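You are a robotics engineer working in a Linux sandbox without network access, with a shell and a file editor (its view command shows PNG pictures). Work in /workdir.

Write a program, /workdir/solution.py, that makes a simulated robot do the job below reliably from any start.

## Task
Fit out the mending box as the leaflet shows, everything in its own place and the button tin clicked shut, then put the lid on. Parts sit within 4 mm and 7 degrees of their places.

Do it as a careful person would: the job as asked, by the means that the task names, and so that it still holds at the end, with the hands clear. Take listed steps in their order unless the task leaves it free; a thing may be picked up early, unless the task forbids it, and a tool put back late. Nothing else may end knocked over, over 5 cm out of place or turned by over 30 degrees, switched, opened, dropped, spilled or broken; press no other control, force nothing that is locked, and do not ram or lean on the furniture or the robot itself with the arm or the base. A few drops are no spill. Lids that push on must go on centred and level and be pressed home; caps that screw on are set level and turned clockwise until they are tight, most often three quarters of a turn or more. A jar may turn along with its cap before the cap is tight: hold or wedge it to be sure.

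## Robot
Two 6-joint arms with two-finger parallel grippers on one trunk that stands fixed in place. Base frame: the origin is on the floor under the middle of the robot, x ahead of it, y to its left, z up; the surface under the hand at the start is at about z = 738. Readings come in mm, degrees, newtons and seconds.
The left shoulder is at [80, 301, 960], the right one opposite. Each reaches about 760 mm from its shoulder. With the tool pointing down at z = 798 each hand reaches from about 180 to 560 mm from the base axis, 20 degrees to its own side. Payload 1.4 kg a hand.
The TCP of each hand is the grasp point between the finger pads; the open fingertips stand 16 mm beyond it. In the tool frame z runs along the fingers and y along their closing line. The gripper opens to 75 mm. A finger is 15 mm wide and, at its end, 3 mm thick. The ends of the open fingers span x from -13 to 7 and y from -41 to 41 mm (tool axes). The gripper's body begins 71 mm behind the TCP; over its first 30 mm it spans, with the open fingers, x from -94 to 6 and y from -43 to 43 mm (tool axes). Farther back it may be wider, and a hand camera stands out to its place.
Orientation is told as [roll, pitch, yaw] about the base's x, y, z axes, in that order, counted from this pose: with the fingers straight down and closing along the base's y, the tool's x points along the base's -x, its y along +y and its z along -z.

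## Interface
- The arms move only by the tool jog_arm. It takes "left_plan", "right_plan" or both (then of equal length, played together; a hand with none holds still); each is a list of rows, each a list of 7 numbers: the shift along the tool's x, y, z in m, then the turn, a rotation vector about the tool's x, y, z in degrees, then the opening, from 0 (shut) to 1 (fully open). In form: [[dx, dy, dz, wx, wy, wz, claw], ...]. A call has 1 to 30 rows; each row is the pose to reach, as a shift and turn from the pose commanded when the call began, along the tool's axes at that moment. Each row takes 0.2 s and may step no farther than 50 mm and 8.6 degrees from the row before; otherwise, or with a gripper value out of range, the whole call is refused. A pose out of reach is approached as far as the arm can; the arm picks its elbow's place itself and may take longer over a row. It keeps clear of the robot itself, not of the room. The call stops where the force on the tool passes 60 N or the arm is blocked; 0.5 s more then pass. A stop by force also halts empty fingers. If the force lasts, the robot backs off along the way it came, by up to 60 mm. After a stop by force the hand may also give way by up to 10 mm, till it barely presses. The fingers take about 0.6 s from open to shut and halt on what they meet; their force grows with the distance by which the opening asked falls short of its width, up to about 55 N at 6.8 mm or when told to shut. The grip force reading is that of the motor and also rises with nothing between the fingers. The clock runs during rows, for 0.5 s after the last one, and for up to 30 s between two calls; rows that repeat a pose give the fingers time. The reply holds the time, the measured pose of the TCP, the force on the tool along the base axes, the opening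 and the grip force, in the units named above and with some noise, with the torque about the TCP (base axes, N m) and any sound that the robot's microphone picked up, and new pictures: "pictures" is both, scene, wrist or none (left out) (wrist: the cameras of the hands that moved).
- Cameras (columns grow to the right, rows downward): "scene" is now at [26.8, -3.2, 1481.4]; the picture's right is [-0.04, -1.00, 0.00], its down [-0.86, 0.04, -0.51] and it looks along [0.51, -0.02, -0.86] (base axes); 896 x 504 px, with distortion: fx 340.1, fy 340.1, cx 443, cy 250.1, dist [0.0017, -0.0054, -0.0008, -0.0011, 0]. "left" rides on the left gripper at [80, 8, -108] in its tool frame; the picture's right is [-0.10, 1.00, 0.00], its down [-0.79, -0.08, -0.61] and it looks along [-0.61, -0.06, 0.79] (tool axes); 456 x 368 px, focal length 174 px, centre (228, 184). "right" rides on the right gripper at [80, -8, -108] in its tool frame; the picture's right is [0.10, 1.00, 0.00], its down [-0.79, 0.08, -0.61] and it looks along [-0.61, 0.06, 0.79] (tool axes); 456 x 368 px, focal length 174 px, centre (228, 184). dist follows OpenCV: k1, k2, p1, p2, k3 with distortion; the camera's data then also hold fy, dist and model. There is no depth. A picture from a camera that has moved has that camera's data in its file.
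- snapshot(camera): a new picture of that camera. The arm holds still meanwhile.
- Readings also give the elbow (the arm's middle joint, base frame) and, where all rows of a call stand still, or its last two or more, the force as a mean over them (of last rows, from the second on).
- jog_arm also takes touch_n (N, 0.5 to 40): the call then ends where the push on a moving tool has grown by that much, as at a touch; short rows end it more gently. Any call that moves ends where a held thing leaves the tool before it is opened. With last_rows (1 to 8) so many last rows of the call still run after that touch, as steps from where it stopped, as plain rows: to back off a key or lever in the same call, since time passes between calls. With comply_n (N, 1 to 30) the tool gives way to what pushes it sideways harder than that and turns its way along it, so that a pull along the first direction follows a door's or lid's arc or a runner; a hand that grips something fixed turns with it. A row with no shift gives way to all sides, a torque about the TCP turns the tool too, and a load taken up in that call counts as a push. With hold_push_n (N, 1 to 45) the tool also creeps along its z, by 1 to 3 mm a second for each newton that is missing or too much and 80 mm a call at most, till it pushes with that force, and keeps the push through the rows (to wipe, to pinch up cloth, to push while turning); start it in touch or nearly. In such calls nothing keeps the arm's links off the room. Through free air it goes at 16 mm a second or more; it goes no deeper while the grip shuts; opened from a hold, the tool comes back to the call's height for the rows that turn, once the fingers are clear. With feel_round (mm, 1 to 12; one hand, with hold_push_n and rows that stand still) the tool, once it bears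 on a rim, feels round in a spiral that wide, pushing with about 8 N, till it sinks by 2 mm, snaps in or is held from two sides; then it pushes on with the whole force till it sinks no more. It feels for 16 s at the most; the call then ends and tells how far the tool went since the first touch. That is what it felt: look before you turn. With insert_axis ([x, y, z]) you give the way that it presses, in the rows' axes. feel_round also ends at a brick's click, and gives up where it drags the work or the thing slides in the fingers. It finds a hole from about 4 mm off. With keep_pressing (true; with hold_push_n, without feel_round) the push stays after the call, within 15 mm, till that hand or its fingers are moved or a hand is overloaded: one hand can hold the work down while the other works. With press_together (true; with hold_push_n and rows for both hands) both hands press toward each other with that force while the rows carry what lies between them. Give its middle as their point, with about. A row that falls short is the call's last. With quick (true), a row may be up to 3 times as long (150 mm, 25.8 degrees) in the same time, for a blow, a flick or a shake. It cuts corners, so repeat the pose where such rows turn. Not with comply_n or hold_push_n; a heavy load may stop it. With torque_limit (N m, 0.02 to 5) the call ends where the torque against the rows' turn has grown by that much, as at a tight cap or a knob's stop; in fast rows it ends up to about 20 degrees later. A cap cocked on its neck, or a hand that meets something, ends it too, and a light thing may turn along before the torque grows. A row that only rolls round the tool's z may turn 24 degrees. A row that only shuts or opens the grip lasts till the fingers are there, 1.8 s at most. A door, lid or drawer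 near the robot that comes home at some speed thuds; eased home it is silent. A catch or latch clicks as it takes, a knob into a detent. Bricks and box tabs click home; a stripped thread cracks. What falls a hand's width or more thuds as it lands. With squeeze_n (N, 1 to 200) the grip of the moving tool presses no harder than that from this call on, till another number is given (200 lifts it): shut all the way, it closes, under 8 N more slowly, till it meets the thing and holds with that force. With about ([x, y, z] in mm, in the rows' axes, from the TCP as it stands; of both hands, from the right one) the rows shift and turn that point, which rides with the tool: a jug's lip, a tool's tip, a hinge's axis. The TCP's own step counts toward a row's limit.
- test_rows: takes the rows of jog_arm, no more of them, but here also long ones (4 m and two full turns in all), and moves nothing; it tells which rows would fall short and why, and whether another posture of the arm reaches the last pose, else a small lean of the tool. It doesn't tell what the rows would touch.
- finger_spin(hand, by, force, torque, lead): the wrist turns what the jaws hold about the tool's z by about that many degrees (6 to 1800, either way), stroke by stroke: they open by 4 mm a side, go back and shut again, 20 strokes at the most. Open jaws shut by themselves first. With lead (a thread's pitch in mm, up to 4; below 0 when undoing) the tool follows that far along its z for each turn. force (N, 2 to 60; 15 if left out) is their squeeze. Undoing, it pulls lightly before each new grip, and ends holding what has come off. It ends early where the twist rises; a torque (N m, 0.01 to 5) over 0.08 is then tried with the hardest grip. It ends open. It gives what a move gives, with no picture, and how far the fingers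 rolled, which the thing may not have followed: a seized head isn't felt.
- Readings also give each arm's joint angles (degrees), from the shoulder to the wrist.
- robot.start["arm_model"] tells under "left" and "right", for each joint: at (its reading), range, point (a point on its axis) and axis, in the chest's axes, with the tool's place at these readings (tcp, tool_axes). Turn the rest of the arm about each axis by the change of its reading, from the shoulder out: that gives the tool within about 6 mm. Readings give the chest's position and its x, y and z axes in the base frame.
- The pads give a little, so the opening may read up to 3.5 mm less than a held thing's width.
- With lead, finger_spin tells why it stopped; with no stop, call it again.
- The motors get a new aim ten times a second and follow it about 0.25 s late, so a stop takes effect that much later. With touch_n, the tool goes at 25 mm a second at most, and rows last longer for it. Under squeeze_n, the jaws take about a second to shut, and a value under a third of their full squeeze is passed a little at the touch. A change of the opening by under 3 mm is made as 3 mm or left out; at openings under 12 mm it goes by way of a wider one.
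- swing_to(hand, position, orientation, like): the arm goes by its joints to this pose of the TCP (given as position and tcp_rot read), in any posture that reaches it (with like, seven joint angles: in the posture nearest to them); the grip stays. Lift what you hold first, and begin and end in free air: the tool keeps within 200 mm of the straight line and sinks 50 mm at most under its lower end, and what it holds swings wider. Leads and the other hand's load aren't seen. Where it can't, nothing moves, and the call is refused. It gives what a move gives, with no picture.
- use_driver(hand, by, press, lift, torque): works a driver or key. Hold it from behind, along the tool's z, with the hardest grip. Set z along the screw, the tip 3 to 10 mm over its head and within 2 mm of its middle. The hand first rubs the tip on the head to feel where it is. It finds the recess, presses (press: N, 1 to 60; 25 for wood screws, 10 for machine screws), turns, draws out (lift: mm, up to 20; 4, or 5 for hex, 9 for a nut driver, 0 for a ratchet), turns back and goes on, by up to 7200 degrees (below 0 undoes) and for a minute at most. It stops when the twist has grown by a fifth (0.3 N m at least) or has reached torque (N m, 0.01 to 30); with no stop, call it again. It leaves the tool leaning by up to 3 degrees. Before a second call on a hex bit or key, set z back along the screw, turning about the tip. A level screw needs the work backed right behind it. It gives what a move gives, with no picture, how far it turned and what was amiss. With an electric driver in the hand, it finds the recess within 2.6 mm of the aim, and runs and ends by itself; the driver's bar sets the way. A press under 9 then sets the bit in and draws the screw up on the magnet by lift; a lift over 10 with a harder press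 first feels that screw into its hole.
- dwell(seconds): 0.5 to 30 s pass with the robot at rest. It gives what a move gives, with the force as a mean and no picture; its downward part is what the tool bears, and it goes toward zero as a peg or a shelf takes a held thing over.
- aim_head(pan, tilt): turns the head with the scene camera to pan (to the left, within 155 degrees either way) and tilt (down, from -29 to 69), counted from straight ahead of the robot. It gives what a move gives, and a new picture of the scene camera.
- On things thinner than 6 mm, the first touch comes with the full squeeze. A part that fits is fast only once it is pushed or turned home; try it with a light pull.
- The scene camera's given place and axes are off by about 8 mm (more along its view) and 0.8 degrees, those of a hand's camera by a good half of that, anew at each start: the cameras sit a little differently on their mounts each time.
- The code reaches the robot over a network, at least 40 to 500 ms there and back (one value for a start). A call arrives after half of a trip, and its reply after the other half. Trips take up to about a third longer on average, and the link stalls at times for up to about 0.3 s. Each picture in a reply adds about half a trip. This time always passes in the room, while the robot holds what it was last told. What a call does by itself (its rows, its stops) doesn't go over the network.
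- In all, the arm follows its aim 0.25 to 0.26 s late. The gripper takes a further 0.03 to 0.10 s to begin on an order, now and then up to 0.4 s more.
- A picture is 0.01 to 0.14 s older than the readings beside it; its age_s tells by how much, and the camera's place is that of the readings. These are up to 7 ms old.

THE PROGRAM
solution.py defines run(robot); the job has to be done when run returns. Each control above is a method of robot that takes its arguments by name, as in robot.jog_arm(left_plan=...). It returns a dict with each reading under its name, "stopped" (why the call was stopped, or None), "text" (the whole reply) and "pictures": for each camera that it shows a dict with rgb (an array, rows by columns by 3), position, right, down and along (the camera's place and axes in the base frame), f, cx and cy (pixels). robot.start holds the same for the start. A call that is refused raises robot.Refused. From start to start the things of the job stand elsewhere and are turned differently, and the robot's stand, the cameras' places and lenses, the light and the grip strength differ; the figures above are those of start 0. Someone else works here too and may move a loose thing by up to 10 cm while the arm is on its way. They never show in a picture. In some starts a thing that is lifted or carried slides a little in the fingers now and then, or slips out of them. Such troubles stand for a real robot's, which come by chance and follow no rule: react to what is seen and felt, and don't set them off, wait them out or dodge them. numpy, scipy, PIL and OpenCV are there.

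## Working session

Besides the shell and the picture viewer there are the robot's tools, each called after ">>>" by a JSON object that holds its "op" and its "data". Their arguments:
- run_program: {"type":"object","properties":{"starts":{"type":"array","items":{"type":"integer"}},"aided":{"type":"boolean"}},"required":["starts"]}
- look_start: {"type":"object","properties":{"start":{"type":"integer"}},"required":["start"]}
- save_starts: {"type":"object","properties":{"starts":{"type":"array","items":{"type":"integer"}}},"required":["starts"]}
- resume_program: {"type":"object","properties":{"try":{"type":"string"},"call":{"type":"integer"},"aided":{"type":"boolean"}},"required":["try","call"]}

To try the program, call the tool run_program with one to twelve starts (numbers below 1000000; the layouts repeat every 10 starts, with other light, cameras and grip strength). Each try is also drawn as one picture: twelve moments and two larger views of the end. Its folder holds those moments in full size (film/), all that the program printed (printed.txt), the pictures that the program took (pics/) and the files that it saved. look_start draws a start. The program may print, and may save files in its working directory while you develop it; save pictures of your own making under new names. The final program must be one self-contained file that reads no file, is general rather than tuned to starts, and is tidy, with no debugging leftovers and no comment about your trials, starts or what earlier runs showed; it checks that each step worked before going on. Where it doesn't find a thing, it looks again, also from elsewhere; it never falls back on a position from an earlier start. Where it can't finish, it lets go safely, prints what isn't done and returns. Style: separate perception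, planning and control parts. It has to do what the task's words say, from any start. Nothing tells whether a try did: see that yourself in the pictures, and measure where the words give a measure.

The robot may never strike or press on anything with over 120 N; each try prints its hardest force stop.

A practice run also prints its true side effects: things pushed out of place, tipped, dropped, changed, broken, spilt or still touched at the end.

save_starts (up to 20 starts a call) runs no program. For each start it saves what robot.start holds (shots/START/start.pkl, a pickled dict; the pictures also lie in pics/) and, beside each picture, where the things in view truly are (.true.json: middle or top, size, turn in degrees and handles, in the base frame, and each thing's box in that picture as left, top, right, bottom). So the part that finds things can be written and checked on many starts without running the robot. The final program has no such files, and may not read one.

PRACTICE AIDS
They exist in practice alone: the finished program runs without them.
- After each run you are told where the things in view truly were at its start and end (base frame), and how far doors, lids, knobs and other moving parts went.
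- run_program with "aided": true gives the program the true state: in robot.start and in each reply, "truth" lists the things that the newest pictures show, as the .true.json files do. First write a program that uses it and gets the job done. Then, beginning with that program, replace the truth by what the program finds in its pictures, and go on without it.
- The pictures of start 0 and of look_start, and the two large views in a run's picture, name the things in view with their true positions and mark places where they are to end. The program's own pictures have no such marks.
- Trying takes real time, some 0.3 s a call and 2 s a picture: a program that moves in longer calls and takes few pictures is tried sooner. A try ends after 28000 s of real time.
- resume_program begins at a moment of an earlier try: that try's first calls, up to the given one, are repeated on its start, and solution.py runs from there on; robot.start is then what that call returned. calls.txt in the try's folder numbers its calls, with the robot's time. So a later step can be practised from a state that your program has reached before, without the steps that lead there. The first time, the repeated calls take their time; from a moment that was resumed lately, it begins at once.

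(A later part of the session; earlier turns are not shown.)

```bash
cd /workdir && cat src/e_world.py
```

```text
USUAL_TABLE = 740.0
TINY, LONG, LARGE = 20, 80, 150
DOUBTFUL, SURE = 0.09, 0.25
ASKEW = 4.5
FAR = 680

# How far a pose may be off, as three shifts and three turns; between the fingers they are along the tool's axes.
LOOSE, SHIFTED, SEATED = (4, 4, 5, 10, 10, 10), (3, 3, 3, 0.3, 0.3, 1), (1.5, 1.5, 2.5, 3, 3, 3)
HELD, SLIPPED, SWIVELLED = (1.5, 1, 1.5, 0.15, 0.15, 0.15), (3, 1, 3, 1, 7, 1), (2, 2, 2, 6, 6, 6)


def resting(thing):
    slide = max(2 * thing.grain, 3.5)
    return slide, slide, 0.9, 0.3, 0.3, min(np.degrees(1.5 * slide / thing.reach), 12)


def nearer_side(thing):
    return min(SIDES, key=lambda side: length(thing.centre - SHOULDERS[side]))


def far_out(part):
    """Whether a small part lies where an arm barely reaches it."""
    return part.reach < LONG and length((part.centre - SHOULDERS[nearer_side(part)])[:2]) > FAR


def claim(body):
    """How strongly the pictures speak for a match, against one of another thing in its place."""
    return body.certainty * body.reach


def twins(a, b):
    """Whether two different things look the same."""
    return a.name != b.name and a.paint == b.paint and a.reach == b.reach


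def best(bodies):
    return max(filter(None, bodies), key=lambda body: body.merit, default=None)


def best_supported(bodies):
    return max(bodies, key=lambda body: body.support)


def disc(radius):
    shifts = grid((radius, 1), (radius, 1), (0, 1))
    return shifts[np.linalg.norm(shifts, axis=1) <= radius]


class World:
    """What is known about the things on the table, and how pictures add to it."""

    def __init__(self, start):
        self.start_afresh(start)

    def start_afresh(self, start):
        self.calibration = Calibration(start)
        self.box = Thing("box", box_solids())
        self.table, self.top = USUAL_TABLE, (np.abs(MAP[..., :2] - (480, 50)) < (330, 680)).all(-1)
        self.balance = dict.fromkeys(("scene", *SIDES), 1)
        self.trays, self.furniture, self.steps, self.parts = [], [], [], []

    def fixed(self):
        return [thing for thing in (self.box, PLATFORM, *self.trays, *self.furniture) if thing.T is not None]

    def known(self, but=None):
        return [part for part in self.parts if part.T is not None and (but is None or part.name != but.name)]

    def large(self):
        return [self.box] + self.trays + [part for part in self.known() if part.reach > LARGE]

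    def over_box(self, body):
        return body.T is not None and (np.abs(self.box.inward(body.centre)[:2]) < self.box.corners.max(0)[:2]).all()

    def glazed(self):
        """Whether the lid is over the box; its glass dims and mirrors what is under it."""
        return self.over_box(self.parts[-1])

    def neighbours(self, thing):
        return [part for part in self.known(thing) if part.reach <= LARGE]

    def rivals(self, body):
        """The loose parts that are thought to be in the very room that a body takes up."""
        return [part for part in self.neighbours(body) if not part.seated and max(
            (clearance(a.samples(), [b], 5) < 1.5).mean() for a, b in ((body, part), (part, body))) > 0.3]

    def unsure(self):
        return [part for part in self.parts if part.certainty <= SURE and not part.seated]

    def perches(self, thing):
        """The loose parts that are wide and low enough for a small thing to rest on them."""
        return [part for part in self.neighbours(thing) if thing.reach < LONG and not part.seated and part.certainty > SURE
                and (np.ptp(part.outward(part.corners), axis=0) * (1, 1, -1) > (40, 40, -25)).all()]

    def perch_under(self, point, thing):
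        return next((perch for perch in self.perches(thing) if length((point - perch.centre)[:2]) < 0.9 * perch.reach), None)

    def ground(self, point, thing):
        """The height of what a thing would rest on at a point."""
        if perch := self.perch_under(point, thing):
            return perch.top
        for holder in self.trays + [self.box] * bool(self.parts):
            if (np.abs(holder.inward(point)[:2]) < holder.bounds[0, 1, :2]).all():
                return self.table + holder.bounds[0, 1, 2] * holder.scale
        return self.table

    def seat(self, part):
        return self.box.T @ part.seat

    def at_seat(self, part):
        """Whether a part's pose is that of its seat, as nearly as it can be seen; under its lid the box may have slid unseen."""
        home = part.at(part.likest(self.seat(part), part.T))
        strays = part.outward(part.corners) - home.outward(part.corners)
        if part.reach > LARGE:
            return np.abs(strays).max() < 20 and -5 < strays[:, 2].min() and strays[:, 2].max() < 4
        return (length((part.centre - home.centre) / (3.5, 3.5, 5)) < 1 and part.gap(part.T, home.T)[1] < max(6, 150 / part.reach)
                and np.linalg.norm(strays, axis=1).max() < 8)

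    def intruder(self, part):
        """A loose part that lies in the seat of this one, or in the way down to it."""
        way = np.vstack([part.at(raised(self.seat(part), height)).samples() for height in (0, part.mouth)])
        return next((body for body in self.known(part) if not body.seated and body.certainty > SURE
                     and clearance(way, [body], 5).min() < 2), None)

    def lookouts(self):
        """Places over which to look for something that is missing, the likeliest first."""
        holders = self.trays[:1] + [self.box]
        places = [holder.outward(np.multiply(holder.bounds[0, 1], corner)) for holder in holders
                  for corner in ((0.5, 0.5, 0), (-0.5, -0.5, 0), (0.6, -0.6, 0), (-0.6, 0.6, 0))]
        spread = MAP[::55, ::55][(self.top & (REACHES.min(0) < 700) & ~footprints(self.furniture + holders))[::55, ::55]]
        return places + sorted(spread, key=lambda place: length(place - holders[0].centre))

    # ---- views

    def view(self, reply, camera):
        view = View(reply["pictures"][camera], camera, reply)
        view.rgb = view.rgb * self.balance[camera]
        return self.place_camera(view)

    def place_camera(self, view):
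        """Gives the view the camera pose and the hands that the readings imply."""
        view.T, view.spotter, view.hands = self.calibration.camera_pose(view), None, []
        for side in SIDES:
            tool = self.calibration.true_tool(side, tool_read(view.reply, side))
            view.hands.append(hand_body(round(view.reply[side + "_grip_width"])).at(tool))
            view.hands += limb_bodies(side, tool) if side != view.camera else []
        return view

    def balance_colours(self, views):
        """Takes the colour cast of one camera from how it sees the lining of the empty box."""
        floor = self.box.outward(grid((120, 8), (70, 8), (0, 1)) + UP * FLOOR)
        seen = np.vstack([view.sample(view.project(floor)[None])[0][view.sees(floor, [self.box] + view.hands, 0.1)]
                          for view in views]) + 1
        cast = np.median(seen / seen.mean(1, keepdims=True), 0) * np.mean(PAINT["lining"]) / PAINT["lining"]
        self.balance[views[0].camera] = gains = np.float32(cast ** -0.7)
        for view in views:
            view.rgb, view.spotter = view.rgb * gains, None

    def spotter(self, view, thing):
        backdrop = [body for body in self.fixed() + self.known() if body.reach > LARGE and body.name != thing.name] + view.hands
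        if view.spotter is None or view.spotter.backdrop != backdrop:
            view.spotter = Spotter(view, backdrop, self.table, self.top)
        return view.spotter

    def in_view(self, part, view):
        """The share of the part that the view shows."""
        return view.sees(part.samples(), self.fixed() + self.known(part) + view.hands, 5).mean()

    # ---- the box as the measuring mark

    def overlooks_box(self, view):
        return view.eye[2] > self.table + 95 and length(view.eye - self.box.centre) < 480 and view.shows(view.project(self.box.centre))

    def register(self, view, swing=0.0, limit=40, least=0.35):
        """Fits the camera of a view to the box and learns from that; swing is how far its aim may be off."""
        expected = self.place_camera(view).T
        own = view.hands[0 if view.camera == "left" else -1] if view.camera in SIDES else None

        def sight():
            hands = [body.at(view.T @ inverse(expected) @ body.T) if body is own else body for body in view.hands]
            return view, self.box, self.known() + self.trays + hands

        def aim(x):
            view.T = moved(expected, turn=x, about=own.outward((-44, 0, -100)) if own else None)

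        def arrange(x):
            view.T = moved(guess, *(x * spreads).reshape(2, 3))

        if swing:
            search(aim, grid(*[(swing, swing / 10)] * 3), sight())
        guess, spreads = view.T, np.repeat((10.0, 3.0) if swing else (4.0, 1.0), 3)
        _, covariance, outlines = fit(arrange, 6, lambda: [sight()], (8, 6, 4, 2) if swing else (5, 2))
        view.agreement = agreement(outlines, 30)
        noise = 0.6 * covariance * np.outer(spreads, spreads) + np.diag(np.repeat((0.05, 0.01), 3)) ** 2
        view.surprise = self.calibration.learn(view, self.box, noise, limit) if view.agreement > least else np.inf
        self.move_box(self.calibration.box_pose)
        self.place_camera(view)
        view.registered = view.surprise < limit
        return view.registered

    def take_bearing(self, view):
        """Registers a view; if it does not fit, then either the arm is off or the box has moved."""
        if self.glazed():
            self.register(view)
            return True
        covariance = self.calibration.covariance.copy()
        for distance, swing, least in ((0, 0, 0.35), (0.7, 0, 0.35), (3, 2, 0.4), (0, 7, 0.5), (15, 7, 0.5)):
            self.calibration.box_may_have_moved(distance)
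            if self.register(view, swing, least=least):
                return True
            self.calibration.arm_may_be_off(view.camera)
        self.calibration.covariance = covariance
        return False

    def move_box(self, T):
        for part in self.known():
            if part.seated:
                part.T = T @ inverse(self.box.T) @ part.T
        self.calibration.state[:4] = [*T[:3, 3], heading(T[:3, 0])]
        self.box.T, self.box.scale, self.table = self.calibration.box_pose, self.calibration.scale, T[2, 3]

    # ---- poses of single things

    def fitted(self, thing, T, views, spreads, axes=np.eye(3)):
        """The thing in the pose near T at which its edges fall on those in the views, of which the last counts as true."""
        body, views = thing.at(T), [copy.copy(view) for view in views]
        centre, cameras = body.centre, [view.T for view in views]

        def arrange(x):
            body.T = moved(T, *(x[:6] * spreads).reshape(2, 3) @ axes.T, centre)
            for view, camera, shift in zip(views, cameras, x[6:].reshape(-1, 3)):
                view.T = moved(camera, shift * (0.25 if view.registered and views[-1].registered else 1.5))

        scenery = self.fixed() + self.known(thing)
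        spans = (7, 5, 3, 2) if thing.reach > LONG else (3, 2) if views[-1].camera == "scene" else (6, 3, 2)
        outlines = fit(arrange, 3 + 3 * len(views), lambda: [(view, body, scenery + view.hands) for view in views], spans)[2]
        body.agreement = agreement(outlines, 4)
        body.support = (body.agreement - 0.3) * sum(map(len, outlines))
        return body

    def rated(self, body, views):
        """Notes on a fitted body how much of the pictures it explains, and how certain that makes it."""
        rivals = self.rivals(body)
        others = [part for part in self.neighbours(body) if part not in rivals]
        areas = [Patch(self.spotter(view, body), body, body.centre, others, 0).match(body.T)[:2]
                 for view in views if view.shows(view.project(body.centre))]
        explained, in_view = np.sum(areas + [(0, 0)], 0)
        if body.reach > LONG or self.perch_under(body.centre, body):
            explained = max(explained, in_view * (body.agreement - (0.45 if body.reach > LONG else 0.35)))
        body.merit = explained * (max(2 * body.agreement - 0.45, 0.01) if body.reach < TINY else body.agreement + 0.15)
        body.certainty = body.merit / (in_view + 0.15 * body.reach ** 2)
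        stronger = [part for part in self.neighbours(body) if claim(part) > claim(body) or part.seated]
        if any(twins(body, part) and part.certainty > SURE for part in rivals):
            body.merit = body.certainty = 0.0
        if body.merit > 0 and (set(rivals) & set(stronger) or clearance(body.samples(), self.furniture + stronger, 5).min() < -1):
            body.merit, body.certainty = 0.35 * body.merit, 0.35 * body.certainty
        return body

    def accept(self, part, body):
        """Takes a match for the part, and drops the weaker ones of other parts in its place."""
        for rival in self.rivals(body):
            if claim(rival) < claim(body):
                rival.forget()
        part.T, part.certainty = body.T, body.certainty

    def rested(self, thing, T, view):
        """The nearest resting pose, at the same place in the view, and how many mm it differs from T."""
        ups = np.array([(rest @ thing.symmetries)[:, 2, :3] for rest in thing.rests]).reshape(-1, 3) @ T[:3, :3].T
        up, centre = ups[ups[:, 2].argmax()], thing.at(T).centre
        T = moved(T, turn=unit(np.cross(up, UP)) * angle_between(up, UP), about=centre)
        drop, ray = self.ground(centre, thing) - thing.at(T).foot, unit(centre - view.eye)
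        shift = np.r_[ray[:2] * drop * ray[2] / max(ray[2] ** 2, 0.3), drop]
        return moved(T, shift), np.hypot(drop, np.radians(angle_between(up, UP)) * min(thing.reach, 40))

    def refined(self, thing, T, views):
        """The thing fitted and rated near T: at rest on the ground, unless the pictures show that it leans or lies higher."""
        level, off = self.rested(thing, T, views[-1])
        still = self.rated(self.fitted(thing, level, views, resting(thing)), views)
        if off > ASKEW or len(views) > 1:
            free = self.rated(self.fitted(thing, T if off > ASKEW else still.T, views, LOOSE), views)
            if self.rested(thing, free.T, views[-1])[1] > ASKEW and free.merit > still.merit + (off <= ASKEW) * 0.1 * abs(still.merit):
                return free
        return still

    def spotted(self, thing, views, area):
        """The best match for the thing within an area of the table, as seen in the last view; None if there is none."""
        spotter, matches = self.spotter(views[-1], thing), []
        others = [part for part in self.neighbours(thing) if part not in self.unsure()]
        ways = thing.ways_to_rest(np.degrees(3 * thing.grain / thing.reach))
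        middle = np.mean([thing.at(rest).centre[2] - thing.at(rest).foot for rest in thing.rests])
        for place in spotter.places(thing, self.table + middle + 3, others, area, 5 if thing.reach < LARGE else 8):
            patch = Patch(spotter, thing, place, others, max(0.55 * thing.reach, 12))
< truncated lines 294-337 >
... = self.rated(self.shifted(part, view, 10), [view])
        near.certainty = max(near.certainty, min(0.9 * part.certainty, near.agreement - 0.45, 0.75 * SURE))
        far = self.spotted(part, [view], round_about([part.centre], part.reach + 20))
        if far and length(np.cross(far.centre - near.centre, unit(near.centre - view.eye))) < 7 and part.reach < TINY:
            near.certainty = max(near.certainty, far.certainty)
        return far if far and far.certainty > near.certainty else near

    def steady(self, part, views):
        """Learns how far a stretched arm stands off its reading, from where its view, the last, shows a far part at rest."""
        view = views[-1]
        if far_out(part) and self.calibration.stretch(view.camera) > 0.2 and not view.registered:
            body = self.shifted(part, view, 28)
            if body.agreement > 0.55:
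                self.calibration.hand_is_off(view.camera, (part.centre - body.centre) * (1 if len(views) > 1 else UP))
                self.place_camera(view)
        return views

    def review(self, part, views):
        """Fits a loose part anew to the views that show it, and forgets its place if it is not there."""
        shares = [self.in_view(part, view) for view in views]
        views = [view for view, share in zip(views, shares) if share > 0.3]
        if not views:
            return False
        body = self.refined(part, part.T, views)
        if body.certainty < (SURE if body.agreement < 0.65 else DOUBTFUL):
            body = best([body, self.spotted(part, views, round_about([part.centre], part.reach + 20))])
        if body.agreement < 0.6 and len(views) > 1:
            ray = unit(views[-1].eye - body.centre)
            body = best([body] + [self.refined(part, moved(body.T, ray * nearer), views) for nearer in (9, 18, 30)])
        if body.certainty < 0.8 * min(part.certainty, SURE):
            alone = self.displaced(part, views[-1])
            body = alone if alone.certainty > 1.5 * body.certainty else body
        if part.turns == ROUND and not part.reversible and self.rested(part, body.T @ part.flip, views[-1])[1] < ASKEW:
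            body = best([body, self.refined(part, body.T @ part.flip, views)])
        if body.certainty > DOUBTFUL:
            self.accept(part, body)
        elif max(shares) > 0.6:
            part.forget()
        return body.certainty > DOUBTFUL

    def scrutinise(self, part, views):
        """Looks for a tiny part in each view, as one alone may mislead, and takes the pose that fits them all best."""
        area = round_about([part.centre], 50)
        body = best([self.refined(part, part.T, views)] + [self.spotted(part, views[k:] + views[:k], area) for k in range(len(views))])
        place = (*body.centre[:2], self.ground(body.centre, part))
        body = best([body] + [self.rated(rival, views) for rival in self.any_way_up(part, place, 7, views)])
        if body.certainty > DOUBTFUL:
            self.accept(part, body)
        else:
            part.forget()

    def review_tray(self, views):
        """Fits the notions tray to close views, which place its pegs and stands better than the head's."""
        for tray in self.trays[:1]:
            body = self.fitted(tray, tray.T, views, (2.5, 2.5, 0.2, 0.03, 0.03, 0.8))
            tray.T = pose((*body.T[:2, 3], self.table), UP * heading(body.T[:3, 0])) if body.agreement > 0.5 else tray.T

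    def search_for(self, parts, views, area=True):
        """Looks for parts in the last view. The strongest match counts first; those that it bears on are then looked for again."""
        def match(part):
            free = grown(self.top, 12 if part.reach < LONG else -20) & ~grown(footprints(self.furniture), 8) & (REACHES.min(0) < 780)
            body = self.spotted(part, views, area & free & ~round_about(part.examined, 22))
            if body and all(length(body.centre - place) > 12 for place in part.examined) and body.certainty > max(part.certainty, DOUBTFUL):
                matches[part] = body

        matches, eye = {}, views[-1].eye
        for part in parts:
            match(part)
        while matches:
            part = max(matches, key=lambda found: claim(matches[found]))
            before = self.known()
            self.accept(part, matches.pop(part))
            crossed = [found for found, body in matches.items()
                       if length(np.cross(body.centre - eye, unit(part.centre - eye))) < 0.8 * (body.reach + part.reach)]
            for again in crossed + [ousted for ousted in before if ousted.T is None and ousted not in crossed]:
                matches.pop(again, None)
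                match(again)

    def notch_side(self, part, views):
        """Above zero if a divider's notch shows where its pose has it, below zero if it shows at the other end."""
        evidence = 0.0
        for view in views:
            face = 2.1 * np.sign(part.inward(view.eye)[1])
            spots = np.array([[[(end * part.notch + x, face, z) for x in np.arange(-8, 8.1)] for z in np.arange(13, 20.1)]
                              for end in (1, -1)])
            points = part.outward(spots.reshape(-1, 3))
            rows = view.sees(points, self.fixed() + self.known(part) + view.hands, 1).reshape(spots.shape[:3]).all((0, 2))
            if rows.sum() > 2:
                strips = np.log(view.sample(view.project(points)[None]).reshape(spots.shape)[:, rows] + 20)
                profile = np.median(strips - strips[:, :, [0, 1, -2, -1]].mean(2, keepdims=True), 1)
                evidence -= np.diff(np.linalg.norm(profile, axis=-1)[:, 4:-4].max(1))[0]
        return evidence

    def in_hand(self, part, tool, views):
        """The held part fitted to the views, or None if they do not show it between the fingers.

        The smaller the part, the more plainly they have to show it before it counts as having slipped.
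        """
        def better(body, starts, spreads, doubt=0.03):
            rival = max((self.fitted(part, T, views, spreads, tool[:3, :3]) for T in starts), key=lambda b: b.agreement)
            return rival if rival.agreement > max(body.agreement, 0.33) + doubt + 3.6 / part.reach else body

        ray = unit(part.centre - views[-1].eye)
        body = self.fitted(part, part.T, views, HELD, tool[:3, :3])
        body = better(body, [moved(part.T, ray * far) for far in (-4, 4)], HELD)
        body = better(body, [body.T], SLIPPED)
        if part.swivels:
            pinch, level = carry(body.T, part.pinches[0][0]), body.T[:3, :3].T
            starts = [moved(body.T, turn=turn, about=pinch) for turn in np.vstack([0 * UP, 9 * ring(6), 20 * ring(10)]) @ level]
            body = best_supported(self.fitted(part, T, views, SWIVELLED, tool[:3, :3]) for T in starts)
        if body.agreement < 0.6:
            slips = [moved(part.T, turn=tool[:3, 1] * angle, about=carry(tool, (0, 0, 8))) for angle in
                     np.array([-1, -0.6, -0.35, -0.15, 0.15, 0.35, 0.6, 1]) * min(2400 / part.reach, 70)]
            slips += [moved(part.T, way * far) for way in (-UP, tool[:3, 0], -tool[:3, 0]) for far in (6, 13)]
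            body = better(body, slips, SLIPPED, 0.08)
        return body if body.agreement > 0.35 else None

    def seen_through(self, body, views):
        """The share of the edges that a body in the box would hide and that the views show all the same."""
        shown, scenery = [np.zeros(6)], self.fixed() + self.known(body)
        behind = [self.box] + [part for part in self.neighbours(body) if length(part.centre - body.centre) < body.reach]
        for view, thing in itertools.product(views, behind):
            outline = Outline(view, thing, scenery + view.hands)
            if len(outline):
                outline.match(2)
                sides = view.rays(np.vstack([outline.pixels + 1.5 * side * outline.normals for side in (-1, 1)]))
                points = thing.outward(outline.points)
                covered = (trace([body], view.eye, sides)[0].reshape(2, -1) < np.linalg.norm(points - view.eye, axis=1)).all(0)
                shown.append(outline.confirmed()[covered])
        return np.concatenate(shown).mean()

    def check_seat(self, part, views):
        """Notes and returns whether the views show the part in its place."""
        seat = self.seat(part)
        home, astray = self.fitted(part, seat, views, SEATED), self.fitted(part, part.T, views, LOOSE)
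        body = astray if astray.agreement > home.agreement + 0.12 else home
        shown = body.agreement > max(self.seen_through(body, views) + 0.15, 0.25)
        part.T, part.seated = body.T if shown else part.T, shown and self.at_seat(body)
        return part.seated

    # ---- the table as a whole

    def mapped(self, views, feature, height=0):
        """The cells of the table's map in which any of the views shows a feature."""
        spotters = [self.spotter(view, self.box) for view in views]
        return np.any([spotter.mapped(getattr(spotter, feature), self.table + height) for spotter in spotters], 0)

    def find_top(self, views):
        """Maps the table's top from views of the head's camera."""
        bare, taken = grown(grown(self.mapped(views, "bare"), -9), 9), footprints(self.large())
        values = np.select([taken, bare, self.mapped(views, "vivid"), self.mapped(views, "clear")], [2, 1, 0.1, -0.25], -0.01)
        self.top = best_rectangle(values, self.box.centre)
        for view in views:
            view.spotter = None

    def find_large(self, thing, views):
        return best(self.spotted(thing, [view], grown(self.top, -60)) for view in views)

    def find_box(self, views):
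        box = self.find_large(self.box, views)
        if box is None:
            return False
        self.calibration.box_may_have_moved(30)
        self.move_box(raised(box.T, self.table - box.T[2, 3]))
        return sum(self.register(view, 2, np.inf) for view in views) > 0

    def find_box_again(self, views):
        """Looks whether the box has been moved farther than the hands' cameras can follow."""
        self.calibration.box_may_have_moved(3)
        if not any([self.register(view, 1, least=0.5) for view in views]):
            box = self.find_large(self.box, views)
            if box and box.agreement > 0.35:
                self.calibration.box_may_have_moved(10)
                T = max((box.T, box.T @ spin(180)), key=lambda T: T[:3, 0] @ self.box.T[:3, 0])
                self.move_box(raised(T, self.table - T[2, 3]))
                for view in views:
                    self.register(view, 2)

    def survey(self, views):
        """Once the box is found, finds the other large things in views of the head's camera."""
        self.steps = leaflet_steps(self.box.scale)
        self.parts, self.trays, self.furniture = sum(self.steps, []), [], []
        lid = self.find_large(self.parts[-1], [self.place_camera(view) for view in views])
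        if lid:
            self.parts[-1].T, self.parts[-1].certainty = lid.T, DOUBTFUL
        self.find_notions_tray(views)
        self.find_top(views)
        self.find_plain_tray(views)
        self.find_furniture(views)

    def find_notions_tray(self, views):
        tray = Thing("notions tray", notions_tray_solids(), self.box.scale)
        tray.grain = 8.0
        tray = self.find_large(tray, views)
        if tray is None:
            return
        self.trays = [tray]
        fittings = Thing(tray.name, tray.solids[5:], tray.scale)
        tray.T = max((tray.T, tray.T @ spin(180)), key=lambda T: self.fitted(fittings, T, views, resting(fittings)).agreement)
        tray.T = self.fitted(tray, tray.T, views, resting(tray)).T

    def find_plain_tray(self, views):
        """The other tray is known by having the colour of the first."""
        alike = self.mapped(views, "like_tray", TRAY_FLOOR) & grown(self.top, -10) & ~grown(footprints(self.trays + [self.box]), 15)
        for cells in pieces(grown(alike, -5), 45)[:1]:
            middle, size, angle = cv2.minAreaRect(np.float32(cells[:, :2]))
            if min(size) > 150:
                self.trays.append(Body("tray", tray_solids(np.add(size, 10) / 2), pose((*middle, self.table), UP * angle)))

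    def find_furniture(self, views):
        """What is large and not yet known is the leaflet or the basket, whichever fits better, or else some other heap."""
        hidden = covered(views[0].on_level(views[0].project(body.outward(body.corners)), self.table) for body in self.large())
        bare = grown(grown(self.mapped(views, "bare"), -13), 13)
        unknown = grown(self.top & self.mapped(views, "clear") & ~bare & ~grown(hidden, 6), -20)
        for cells in pieces(grown(unknown, -30), 30):
            area = grown(grown(covered([cells]), 45) & unknown, 20)
            guesses = [self.leaflet_behind(MAP[area]), *self.baskets_behind(MAP[area])]
            found = best(self.sized(guess, views[::step]) for guess in guesses for step in (1, -1))
            self.furniture.append(found or Body("heap", heap_solids(corners_of(MAP[area])), pose(UP * self.table)))

    def leaflet_behind(self, cells):
        """A leaflet that would hide these cells: it stands on their longest side that faces the robot."""
        corners = corners_of(cells)
        inward = np.cross(UP, np.roll(corners, -1, 0) - corners)
        T = spin(heading(inward[inward[:, 0].argmax()]))
        xs, ys, _ = (cells @ T[:3, :3]).T
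        foot = ys[xs < xs.min() + 25]
        return Body("leaflet", leaflet_solids(), T @ pose((xs.min(), (foot.min() + foot.max()) / 2, self.table)))

    def baskets_behind(self, cells):
        """Baskets that would hide these cells: they stand, one way or the other, in their nearest corner."""
        basket, corners = Body("basket", basket_solids()), cv2.boxPoints(cv2.minAreaRect(np.float32(cells[:, :2])))
        corners = np.c_[np.roll(corners, -np.linalg.norm(corners, axis=1).argmin(), 0), np.full(4, self.table)]
        sides = unit(corners[1::2] - corners[0])
        return [basket.at(pose(corners[0] + basket.corners.max(0)[:2] @ axes, UP * heading(axes[0]))) for axes in (sides, sides[::-1])]

    def sized(self, guess, views):
        """A large body fitted in place and size from a rough guess, or None if the views do not bear it out."""
        body = guess.at(guess.T)

        def arrange(x):
            body.T, body.scale = T @ pose((8 * x[0], 8 * x[1], 0), (0, lean * x[2], 2 * x[3])), scale + 0.03 * x[4]

        sights, lean = [(view, body, self.fixed() + view.hands) for view in views], 2 * (body.paint == "paper")
        for reach in (8, 5):
            T, scale = body.T, body.scale
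            search(arrange, grid((0.6 * reach, 0.75), (reach, 0.75), (0, 1), (reach, 1), (reach / 2, 0.66)), sights[0])
        T, scale = body.T, body.scale
        body.merit = agreement(fit(arrange, 5, lambda: sights, (6, 4, 2))[2], 4)
        return body if abs(body.scale - 1) < 0.25 and body.merit > 0.3 else None
```

```bash
cd /workdir && sed -n 272,325p src/g_control.py; echo -------; sed -n 292,340p src/e_world.py
```

```text
        world = self.world
        if place is None:
            return self.search_overview(self.arms.overview())
        for view in self.view_of(part.at(part.standing(np.eye(4), (*place[:2], world.ground(place, part))))):
            world.search_for(world.unsure(), [view])

    def find(self, part):
        """Views that show a part where it now is. The longer it has to be searched for, the less is asked of a match."""
        places = [part.last_seen] * (part.last_seen is not None) + [None, *self.world.lookouts(), None]
        credit, part.examined, self.world.calibration.stray = 0.0, [], {}
        for count in range(len(places) + 1):
            if part.T is not None:
                guess, views = part.centre, self.examine(part)
                part.examined.append(part.centre if views else guess)
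                doubts = sum(length(part.examined[-1] - letdown) < 20 for letdown in part.letdowns)
                if views and part.certainty * 0.75 ** doubts > credit:
                    credit, match = part.certainty * 0.75 ** doubts, (part.T, part.certainty, views)
            if credit > np.interp(count, (0, 1, 6, 14), (0.8, 1, 1, 0)) * SURE or count == len(places):
                break
            part.forget()
            self.search(part, places[count])
        part.examined = []
        if not credit:
            raise Mishap("it was not found")
        part.T, part.certainty, views = match
        self.planner.stretch_for(part)
        return views

    # ---- handling

    def confirm(self, part, side, views):
        """Fits a part anew with the view of the hand that is to take it. If that has let it down before, the fingers will tell."""
        before = part.T
        self.world.review(part, self.world.steady(part, views + self.look(side)))
        if part.T is None and len(part.letdowns) < 2:
            raise Mishap("it is no longer where it was")
        part.T = before if part.T is None else part.T

    def hover(self, part, aside, views):
        """Plans a grip and takes a hand over it, again if the view from there shows that the plan does not hold."""
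        arms, planner = self.arms, self.planner
        for _ in range(3):
            cost, side, tool, width, stations = planner.pick(part, aside)
            if not np.isfinite(cost):
                raise Mishap("no hand can get it to its place")
            planned, risk = part.T, planner.risk(part, tool, width)
            arms.opening[side] = planner.opening_for(part, tool, width)
            arms.travel(side, raised(tool, max(45, part.top + 40 - tool[2, 3])))
            self.confirm(part, side, views[-2:])
            tool = part.likest(part.T, planned) @ inverse(planned) @ tool
            shift, turn = part.gap(part.T, planned)
            if shift < 8 and turn < 20 and planner.risk(part, tool, width) < 1.5 * risk + 3 and arms.shortfall(side, tool) < 3:
                return side, tool, width, stations
            planner.stretch_for(part)
-------
        for place in spotter.places(thing, self.table + middle + 3, others, area, 5 if thing.reach < LARGE else 8):
            patch = Patch(spotter, thing, place, others, max(0.55 * thing.reach, 12))
            foot = [*place[:2], self.ground(place, thing) if isinstance(thing, Part) else self.table]
            found = sorted((patch.match(thing.standing(way, foot)) for way in ways), key=lambda match: -match[0])
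            matches += [match for k, match in enumerate(found[:12]) if all(
                thing.gap(match[2], better[2])[1] > 40 for better in found[:k])]
        bodies, least = [], 0
        for gain, _, T in sorted(matches, key=lambda match: -match[0]):
            if gain > least and len(bodies) < 5 and (area & round_about([thing.at(T).centre], 15)).any():
                bodies.append(self.refined(thing, T, views))
                least = max(least, gain * (0.45 if bodies[-1].agreement > 0.6 else 0.15))
        if not any(body.certainty > SURE for body in bodies):
            bodies += self.perched(thing, views, area)
        return best(bodies)

    def slid(self, thing, T, view, shifts):
        """The pose under that one of many shifts at which the thing's edges fall best on those of a view."""
        def arrange(shift):
            body.T = moved(T, shift)

        body = thing.at(T)
        search(arrange, shifts, (view, body, self.fixed() + self.known(thing) + view.hands))
        return body.T

    def any_way_up(self, thing, place, radius, views):
        """The thing in each way that it can rest near a place, fitted by its edges."""
        starts = [self.slid(thing, thing.standing(way, place), views[-1], disc(radius)) for way in thing.ways_to_rest(30)]
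        return [self.fitted(thing, T, views, resting(thing)) for T in starts]

    def perched(self, thing, views, area):
        """The best match for a thing on top of each other one in an area, by its edges, since the two may be of one colour."""
        return [self.rated(best_supported(self.any_way_up(thing, (*perch.centre[:2], perch.top), 0.8 * perch.reach, views)), views)
                for perch in self.perches(thing) if length(perch.centre - views[-1].eye) < 400
                and (area & round_about([perch.centre], perch.reach)).any() and self.in_view(perch, views[-1]) > 0.5]

    def shifted(self, part, view, far):
        """The part where one view shows it, whose camera may stand so far off from where it is thought to be."""
        T, ray = self.slid(part, part.T, view, disc(far) @ view.T[:3, :3].T), unit(part.centre - view.eye)
        return best_supported(self.fitted(part, moved(T, ray * share * far), [view], SHIFTED) for share in (-0.6, -0.3, 0, 0.3, 0.6))

    def displaced(self, part, view):
        """The best match near a part's pose in one view.

        Its edges alone, or a match on the same line of sight, are enough to confirm a part that was known to be there.
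        """
        near = self.rated(self.shifted(part, view, 10), [view])
        near.certainty = max(near.certainty, min(0.9 * part.certainty, near.agreement - 0.45, 0.75 * SURE))
        far = self.spotted(part, [view], round_about([part.centre], part.reach + 20))
        if far and length(np.cross(far.centre - near.centre, unit(near.centre - view.eye))) < 7 and part.reach < TINY:
```

```bash
cd /workdir && cat src/f_planning.py
```

```text
# ======================================================================================
# Planning
# ======================================================================================

CEILING = 88.0
APART = 42.0
REGRIP = 5.0
PLAY = 11.0

# How far beyond the TCP a pinch may lie, and what counts against that.
DEPTHS = ((3, 0.0), (8, 0.2), (12, 1.2), (18, 5.0))
FAR_DEPTHS = ((8, 0.2), (12, 1.2), (15, 2.5), (18, 5.0), (20, 8.0), (22, 14.0), (25, 25.0))


def other(side):
    return SIDES[side == "left"]


def arm_bodies(side, tool):
    return [hand_body(FULL_OPENING).at(tool)] + limb_bodies(side, tool)


def drawn_in(side, azimuth, roll=0.0):
    """The pose of a hand that is held high and near its shoulder."""
    return joint_frames(side, (azimuth, 3, 102, 68, 0, roll))[-1]


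def off_platform(tool, points):
    """The tool's pose, shifted ahead as far as keeps some points of it off the edge of the robot's own platform."""
    (_, _, low), (front, side, high) = PLATFORM.bounds[0]
    xs, ys, zs = carry(tool, points).T
    nearness = np.minimum(np.interp(zs, (low - 30, low - 10, high + 15, high + 45), (0, 1, 1, 0)), (side + 45 - np.abs(ys)).clip(0) / 30)
    return moved(tool, (((front + 20 - xs).clip(0) * nearness).max(), 0, 0))


class Grips:
    """Ways to hold a part: poses of the tool in the part's frame, with the width held and what counts against each."""

    def __init__(self, grips):
        self.grips = list(grips)
        self.poses, self.widths, self.flaws = map(np.array, zip(*self.grips))

    @classmethod
    def of(cls, part, pinches, step=7.5, depths=DEPTHS):
        grips, body = [], part.at(np.eye(4))
        for rank, (point, closing, width) in enumerate(pinches):
            endwise, slantwise = part.turns == ROUND and closing[2] == 1, closing.max() < 1
            for y in (closing, -closing)[:1 + (closing[2] > 0 or part.turns != ROUND)]:
                pinch, x = pose(point), unit(np.cross(y, np.roll(y, 1)))
                pinch[:3, :3] = np.c_[x, y, np.cross(x, y)]
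                for angle, (depth, flaw) in itertools.product([0] if endwise else np.arange(0, 360, step), depths):
                    grip = pinch @ pose(turn=(0, angle, 0)) @ pose(-UP * depth)
                    pads = carry(grip, [(front, width / 2 - 1.5, np.clip(12, depth - 6, depth)) for front in (0, 4.5)])
                    if body.distance(pads, 5).min() < 0.7 and body.distance(carry(grip, hand_points(round(width) + 8)), 5).min() > 2:
                        hidden = max(52 - angle_between(carry(grip, CAMERA.middle) - point, UP), 0) * part.swivels
                        grips.append((grip, width, flaw + 0.5 * rank ** 2 + 10 * slantwise + hidden / 10))
        return cls(grips)


class Station:
    """A pose in which a part is taken up or put down; onward is the cost of getting it from there to its seat."""

    def __init__(self, T, mouth=0.0, onward=np.inf):
        self.T, self.mouth, self.onward, self.costs = T, mouth, onward, None


class Planner:
    """Chooses grips, places, viewpoints and paths. Its costs are about 1 for each slight risk."""

    def __init__(self, world):
        self.world, self.grips, self.random = world, {}, np.random.default_rng(0)

    # ---- grips

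    def grips_for(self, part):
        if part.name not in self.grips:
            self.grips[part.name] = Grips.of(part, part.pinches)
        return self.grips[part.name]

    def stretch_for(self, part):
        """Adds the best of a much finer choice of grips, if an arm barely reaches the part."""
        if not far_out(part):
            return
        point, closing, width = part.pinches[0]
        fine = Grips.of(part, [(point + rise * UP, closing, width) for rise in (0, 6, 10)], 1.0, FAR_DEPTHS)
        costs = self.rate(part, Station(part.T), nearer_side(part), fine)[0] + fine.flaws
        self.grips[part.name] = Grips(self.grips_for(part).grips + [fine.grips[k] for k in np.argsort(costs)[:12]])

    def rate(self, part, station, side, grips, without=None):
        """For each grip, the cost and the pose of the best way to have the hand at a station."""
        tools = (station.T @ part.symmetries)[None] @ grips.poses[:, None]
        tilt, slant = np.degrees(np.arccos(-tools[..., 2, 2].clip(-1, 1))), np.degrees(np.abs(tools[..., 2, 1]))
        some = np.nonzero((tilt < 80) & (slant < np.minimum(slant.min(1, keepdims=True) + 4, 35)))
        costs = np.full(tilt.shape, np.inf)
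        above = tools[some] + np.outer([0, 0, station.mouth + 15, 0], [0, 0, 0, 1])
        room = np.minimum(*(self.world.calibration.room(side, poses) for poses in (tools[some], above)))
        cramp = 5 / (room.clip(0) + 1) + (12 - room).clip(0) * station.mouth / 100
        costs[some] = np.where(room > 0.3, cramp + (tilt[some] / 45) ** 2 + (slant[some] / 15) ** 2, np.inf)
        for width in np.unique(grips.widths):
            some = np.nonzero(np.isfinite(costs) & (grips.widths == width)[:, None])
            if len(some[0]):
                costs[some] += self.tightness(tools[some], round(width + PLAY / 2), (part, without))
        return costs.min(1), tools[np.arange(len(tools)), costs.argmin(1)]

    def tightness(self, tools, opening, ignored):
        """The cost of how near a hand in each of some poses, and on its way down there, comes to things."""
        world, hand = self.world, hand_points(opening)
        leeway = 1 + np.linalg.norm(hand - (0, 0, 10), axis=1) / 45
        points = carry_all(tools, hand)
        floor = np.minimum(clearance(points, world.trays, 15), points[..., 2] - world.table)
        bodies = [body for body in world.fixed() + world.known() if body not in world.trays and body not in ignored]
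        beside = clearance(points, bodies, 25)
        beside[:, ::3] = np.minimum(beside[:, ::3], clearance(points[:, ::3] + UP * 25, bodies, 25))
        beside = np.minimum(beside, clearance(points + UP * 65, [PLATFORM] + world.furniture, 25))
        floor, beside = (np.where(gaps < limit, gaps / leeway, 15).min(1) for gaps, limit in ((floor, 15), (beside, 25)))
        costs = 3 / (floor.clip(0) + 0.5) + 40 * (0.3 - floor).clip(0) + 18 / (beside.clip(-1) + 1.6) + 25 * (-1 - beside).clip(0) - 1.2
        return np.where((floor > -0.7) & (beside > -2), costs, np.inf)

    def risk(self, part, tool, width):
        return self.tightness(tool[None], round(width + PLAY / 2), (part,))[0]

    def opening_for(self, part, tool, width):
        """The opening that leaves the fingers the most room between a part and its neighbours."""
        plays = np.array([1.8, 1.4, 1, 0.75, 0.5, 0.35]) * PLAY
        openings = np.minimum(width + plays, FULL_OPENING).round()
        return openings[np.argmin([self.tightness(tool[None], opening, (part,))[0] + 30 / play for opening, play in zip(openings, plays)])]

    def costs_at(self, part, station, without=None):
        """The cost of each grip at a station, for each hand."""
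        if station.costs is None:
            station.costs, station.tools = map(np.array, zip(*(
                self.rate(part, station, side, self.grips_for(part), without) for side in SIDES)))
        return station.costs

    # ---- routes of parts

    def free_spots(self, part):
        """Places on the table and its trays that have the most room round them."""
        world = self.world
        things = [Body("", [solid], tray.T, tray.scale) for tray in world.trays for solid in tray.solids[1:]]
        room = room_within(grown(world.top, -25) & ~footprints([world.box, PLATFORM] + things + world.furniture + world.known(part)))
        merit = np.where((room > part.reach + 5) & (REACHES.min(0) < 600) & (REACHES.min(0) > 200),
                         np.minimum(room, 70) - 0.2 * REACHES.max(0).clip(520, 750), -np.inf)
        spots = []
        while len(spots) < 7 and np.isfinite(merit.max()):
            spot = MAP[np.unravel_index(merit.argmax(), merit.shape)]
            merit[np.linalg.norm(MAP - spot, axis=-1) < 110] = -np.inf
            spots.append(spot + UP * world.ground(spot, part))
        return spots

    def resting_places(self, part):
        """Poses in which a part can be put down; a long one also has room where it came from."""
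        places = [T for T in part.origins if part.reach > LONG and not self.world.over_box(part.at(T))]
        return places + [part.standing(way, spot) for spot in self.free_spots(part) for way in part.ways_to_rest(45)]

    def stopovers(self, part, seat):
        """Stations at which a part can be put down and taken anew on the way to its seat."""
        world, flaws = self.world, self.grips_for(part).flaws
        stations = [Station(world.seat(twin), twin.mouth) for twin in world.parts if twins(part, twin) and not twin.seated]
        if part.paint != "ply":
            stations = [Station(T) for T in self.resting_places(part)]
        for _ in range(3):
            onward = np.min([self.costs_at(part, station) + station.onward for station in stations + [seat]], 0)
            for station in stations:
                station.onward = (station.costs + flaws + onward).min() + REGRIP
        return stations

    def dumps(self, part):
        """Stations at which to be rid of a held part: at rest if that can be, or else as it is held."""
        anyhow = [part.standing(spin(turn) @ part.T, spot + 10 * UP) for spot in self.free_spots(part) for turn in range(0, 360, 45)]
        return [Station(T, 0.0, 0.0) for T in self.resting_places(part)] + [Station(T, 0.0, 50.0) for T in anyhow]

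    def seat_station(self, part):
        return Station(self.world.seat(part), part.mouth, 0.0)

    def pick(self, part, aside=False):
        """How to take a part up to get it to its seat, or else aside: the cost, hand, tool pose, width and stations ahead."""
        start, seat, grips = Station(part.T), self.seat_station(part), self.grips_for(part)
        taking, stations = self.costs_at(part, start) + grips.flaws, [] if aside else [seat]
        if not np.isfinite(taking).any():
            return np.inf, None, None, None, []
        totals = taking + self.costs_at(part, seat)
        if aside or totals.min() > taking.min() + (seat.costs + grips.flaws).min() + REGRIP:
            stations += [station for station in self.stopovers(part, seat) if part.gap(station.T, part.T)[0] > 20 + 100 * aside]
            totals = taking + np.min([station.costs + station.onward for station in stations] + [taking + np.inf], 0)
        chance = self.random.random(totals.shape) * part.failures
        hand, grip = np.unravel_index((totals + chance).argmin(), totals.shape)
        return totals[hand, grip], SIDES[hand], start.tools[hand, grip], grips.widths[grip], stations

    def put(self, part, side, grip, width, stations):
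        """Where to put a part as it is now held: the cost, the station and the tool's pose there."""
        choice = np.inf, None, None
        for station in sorted(stations, key=lambda station: station.onward):
            if station.onward < choice[0]:
                (cost,), (tool,) = self.rate(part, station, side, Grips([(grip, width, 0)]))
                choice = min(choice, (cost + station.onward, station, tool), key=lambda option: option[0])
        return choice

    def difficulty(self, part, without=None):
        """The least cost of taking a part up at all."""
        return (self.costs_at(part, Station(part.T), without) + self.grips_for(part).flaws).min()

    def hindrance(self, part):
        """A loose part that had better be moved before this one is taken, if there is one."""
        cost, culprit = min(self.difficulty(part), 60), None
        for neighbour in self.world.neighbours(part) if cost > 3 * REGRIP else ():
            beside = neighbour.centre[2] > part.foot and length(neighbour.centre - part.centre) < part.reach + neighbour.reach + 110
            if beside and not neighbour.seated:
                detour = self.difficulty(part, neighbour) + 2 * REGRIP
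                if detour < cost and detour + self.difficulty(neighbour) < cost:
                    cost, culprit = detour + self.difficulty(neighbour), neighbour
        return culprit

    def press(self, part):
        """The hand, and its pose, to bear on the middle of a lid with shut fingers."""
        top = pose(UP * part.corners[:, 2].max() * part.scale)
        fingers = Grips((top @ spin(turn) @ pose(turn=(0, 180 + tilt, 0)) @ pose((-1, 0, -15)), 0, 0)
                        for tilt in range(-50, 51, 5) for turn in range(0, 360 // part.turns, 15))
        options = [(*self.rate(part, Station(self.world.seat(part)), side, fingers), side) for side in SIDES]
        costs, tools, side = min(options, key=lambda option: option[0].min())
        return side, tools[costs.argmin()] if np.isfinite(costs.min()) else None

    # ---- viewpoints

    def viewpoint(self, side, tools, body, eyes=(), margin=18.0, busy=()):
        """A pose from which a hand's camera sees a body well, and differently from some eyes, with its cost.

        tools are the present poses of both hands; if the other one cannot make way, busy are the poses that it will take.
        """
        world, mount, count = self.world, self.world.calibration.mounts[side], 900
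        low, high = np.transpose([(-25, 25), (115, 190), (-40, 40), (-105, 105), (-0.4, 0.4), (-0.7, -0.2), (140, 260)])
        draws = self.random.uniform(low, high, (count, 7))
        turns = Rotation.from_euler("ZYX", draws[:, :3] + (heading(body.centre - SHOULDERS[side]), 0, 0), degrees=True)
        distance = draws[:, 6] + margin + 90 * (np.arange(count) % 5 == 0)
        poses = np.tile(np.eye(4), (count, 1, 1))
        poses[:, :3, :3] = (turns * Rotation.from_euler("z", draws[:, 3:4], degrees=True)).as_matrix()
        aims = carry(mount, unit(np.c_[draws[:, 4:6], np.ones(count)]) * distance[:, None])
        poses[:, :3, 3] = body.centre - np.einsum("nij,nj->ni", poses[:, :3, :3], aims)
        points, lenses = carry_all(poses, hand_points(FULL_OPENING)), carry_all(poses, mount[None, :3, 3])[:, 0]
        arm = [limb for tool in busy for limb in arm_bodies(other(side), tool)]
        feasible = ((world.calibration.room(side, poses) > 4) & (points[..., 2].min(1) > world.table + CEILING + margin - 18)
                    & (clearance(points, world.fixed() + world.known(), margin).min(1) >= margin)
                    & (clearance(points, arm, APART + 25).min(1) >= APART + 25))
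        rays = unit(lenses - body.centre)
        joints = joints_for(side, poses)
        costs = distance / 60 + np.abs(joints - joints_for(side, tools[side])).max(1) / 120 + (-OUTWARD[side] * joints[:, 0] / 45).clip(0) ** 3
        costs += ((50 - joints[:, 2]) / 10).clip(0)
        costs += sum(2.5 * np.abs(rays @ unit(eye - body.centre)) ** 3 for eye in eyes) + 6 * np.maximum(0.6 - rays[:, 2], 0)
        hiding = [thing for thing in world.fixed() + world.known() if thing.name != body.name] + arm
        sizes = np.ptp(body.corners, axis=0)
        faces = np.abs(rays @ body.T[:3, :3]) @ (sizes.min() / sizes)
        marks = body.samples()
        if busy:
            marks = np.vstack([marks + 6 * unit(marks - body.centre), body.outward(np.vstack([8 * ring(9), 8 * ring(9) + 12 * UP]))])
        options = [(costs[k] - 1.5 * min(faces[k], 1) + 5 * (1 - unhidden(marks, lenses[k], hiding, 5).mean()), poses[k])
                   for k in np.argsort(np.where(feasible, costs - 1.5 * faces, np.inf))[:min(feasible.sum(), 45)]
                   if self.limb_room(side, poses[k], arm) > 20]
        options.sort(key=lambda option: option[0])
        return next((option for option in options[:8] if not busy or self.path(
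            side, tools, option[1], hand_points(FULL_OPENING))[1] > 18), (np.inf, None))

    # ---- paths

    def limb_room(self, side, tool, arm):
        """How far the forearm and wrist stay from the other arm and the furniture."""
        joints = np.array([frame[:3, 3] for frame in joint_frames(side, joints_for(side, tool))])
        points = np.vstack([np.linspace(joints[2], joints[3], 7), joints[4]])
        return min(clearance(points, arm, 150).min() - APART, clearance(points, self.world.furniture, 100).min()) - 42

    def path(self, side, tools, goal, points):
        """Poses that take a hand over the things to its goal, and the room that they leave.

        points lie on the hand and on what it holds, in the tool's frame.
        """
        world, arm = self.world, arm_bodies(other(side), tools[other(side)])
        ends = [joints_for(side, T) for T in (tools[side], goal)]
        near = [drawn_in(side, joints[0], joints[5]) for joints in ends]

        def aloft(T, ceiling):
            return off_platform(raised(T, max(world.table + ceiling - carry(T, points)[:, 2].min(), 0)), points)

        def room(poses):
            hand = carry_all(np.array(poses), points)
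            beside = clearance(hand, world.furniture + [PLATFORM], 25).min(1)
            allowance = np.max([25 - beside[k] - 0.15 * np.abs(hand - hand[k]).max((1, 2)) for k in (0, -1)], 0)
            return min((beside + allowance.clip(0)).min(), clearance(hand, arm, APART + 25).min() - APART,
                       *(self.limb_room(side, T, arm) for T in poses[::-2]))

        options = []
        for ceiling, detour in ((CEILING, []), (1.7 * CEILING, []), (CEILING, near[:1]), (CEILING, near[1:]), (CEILING, near)):
            stops = [joints_for(side, T) for T in (aloft(tools[side], ceiling), *detour, aloft(goal, ceiling))]
            poses = [tools[side], aloft(tools[side], ceiling)]
            for a, b in zip(stops, stops[1:]):
                poses += [aloft(joint_frames(side, q)[-1], ceiling) for q in np.linspace(a, b, 2 + int(np.abs(a - b).max() / 4))[1:-1]]
            poses += [aloft(goal, ceiling), goal]
            options.append((poses, room(poses)))
            if options[-1][1] > 18:
                break
        return max(options, key=lambda option: option[1])
```

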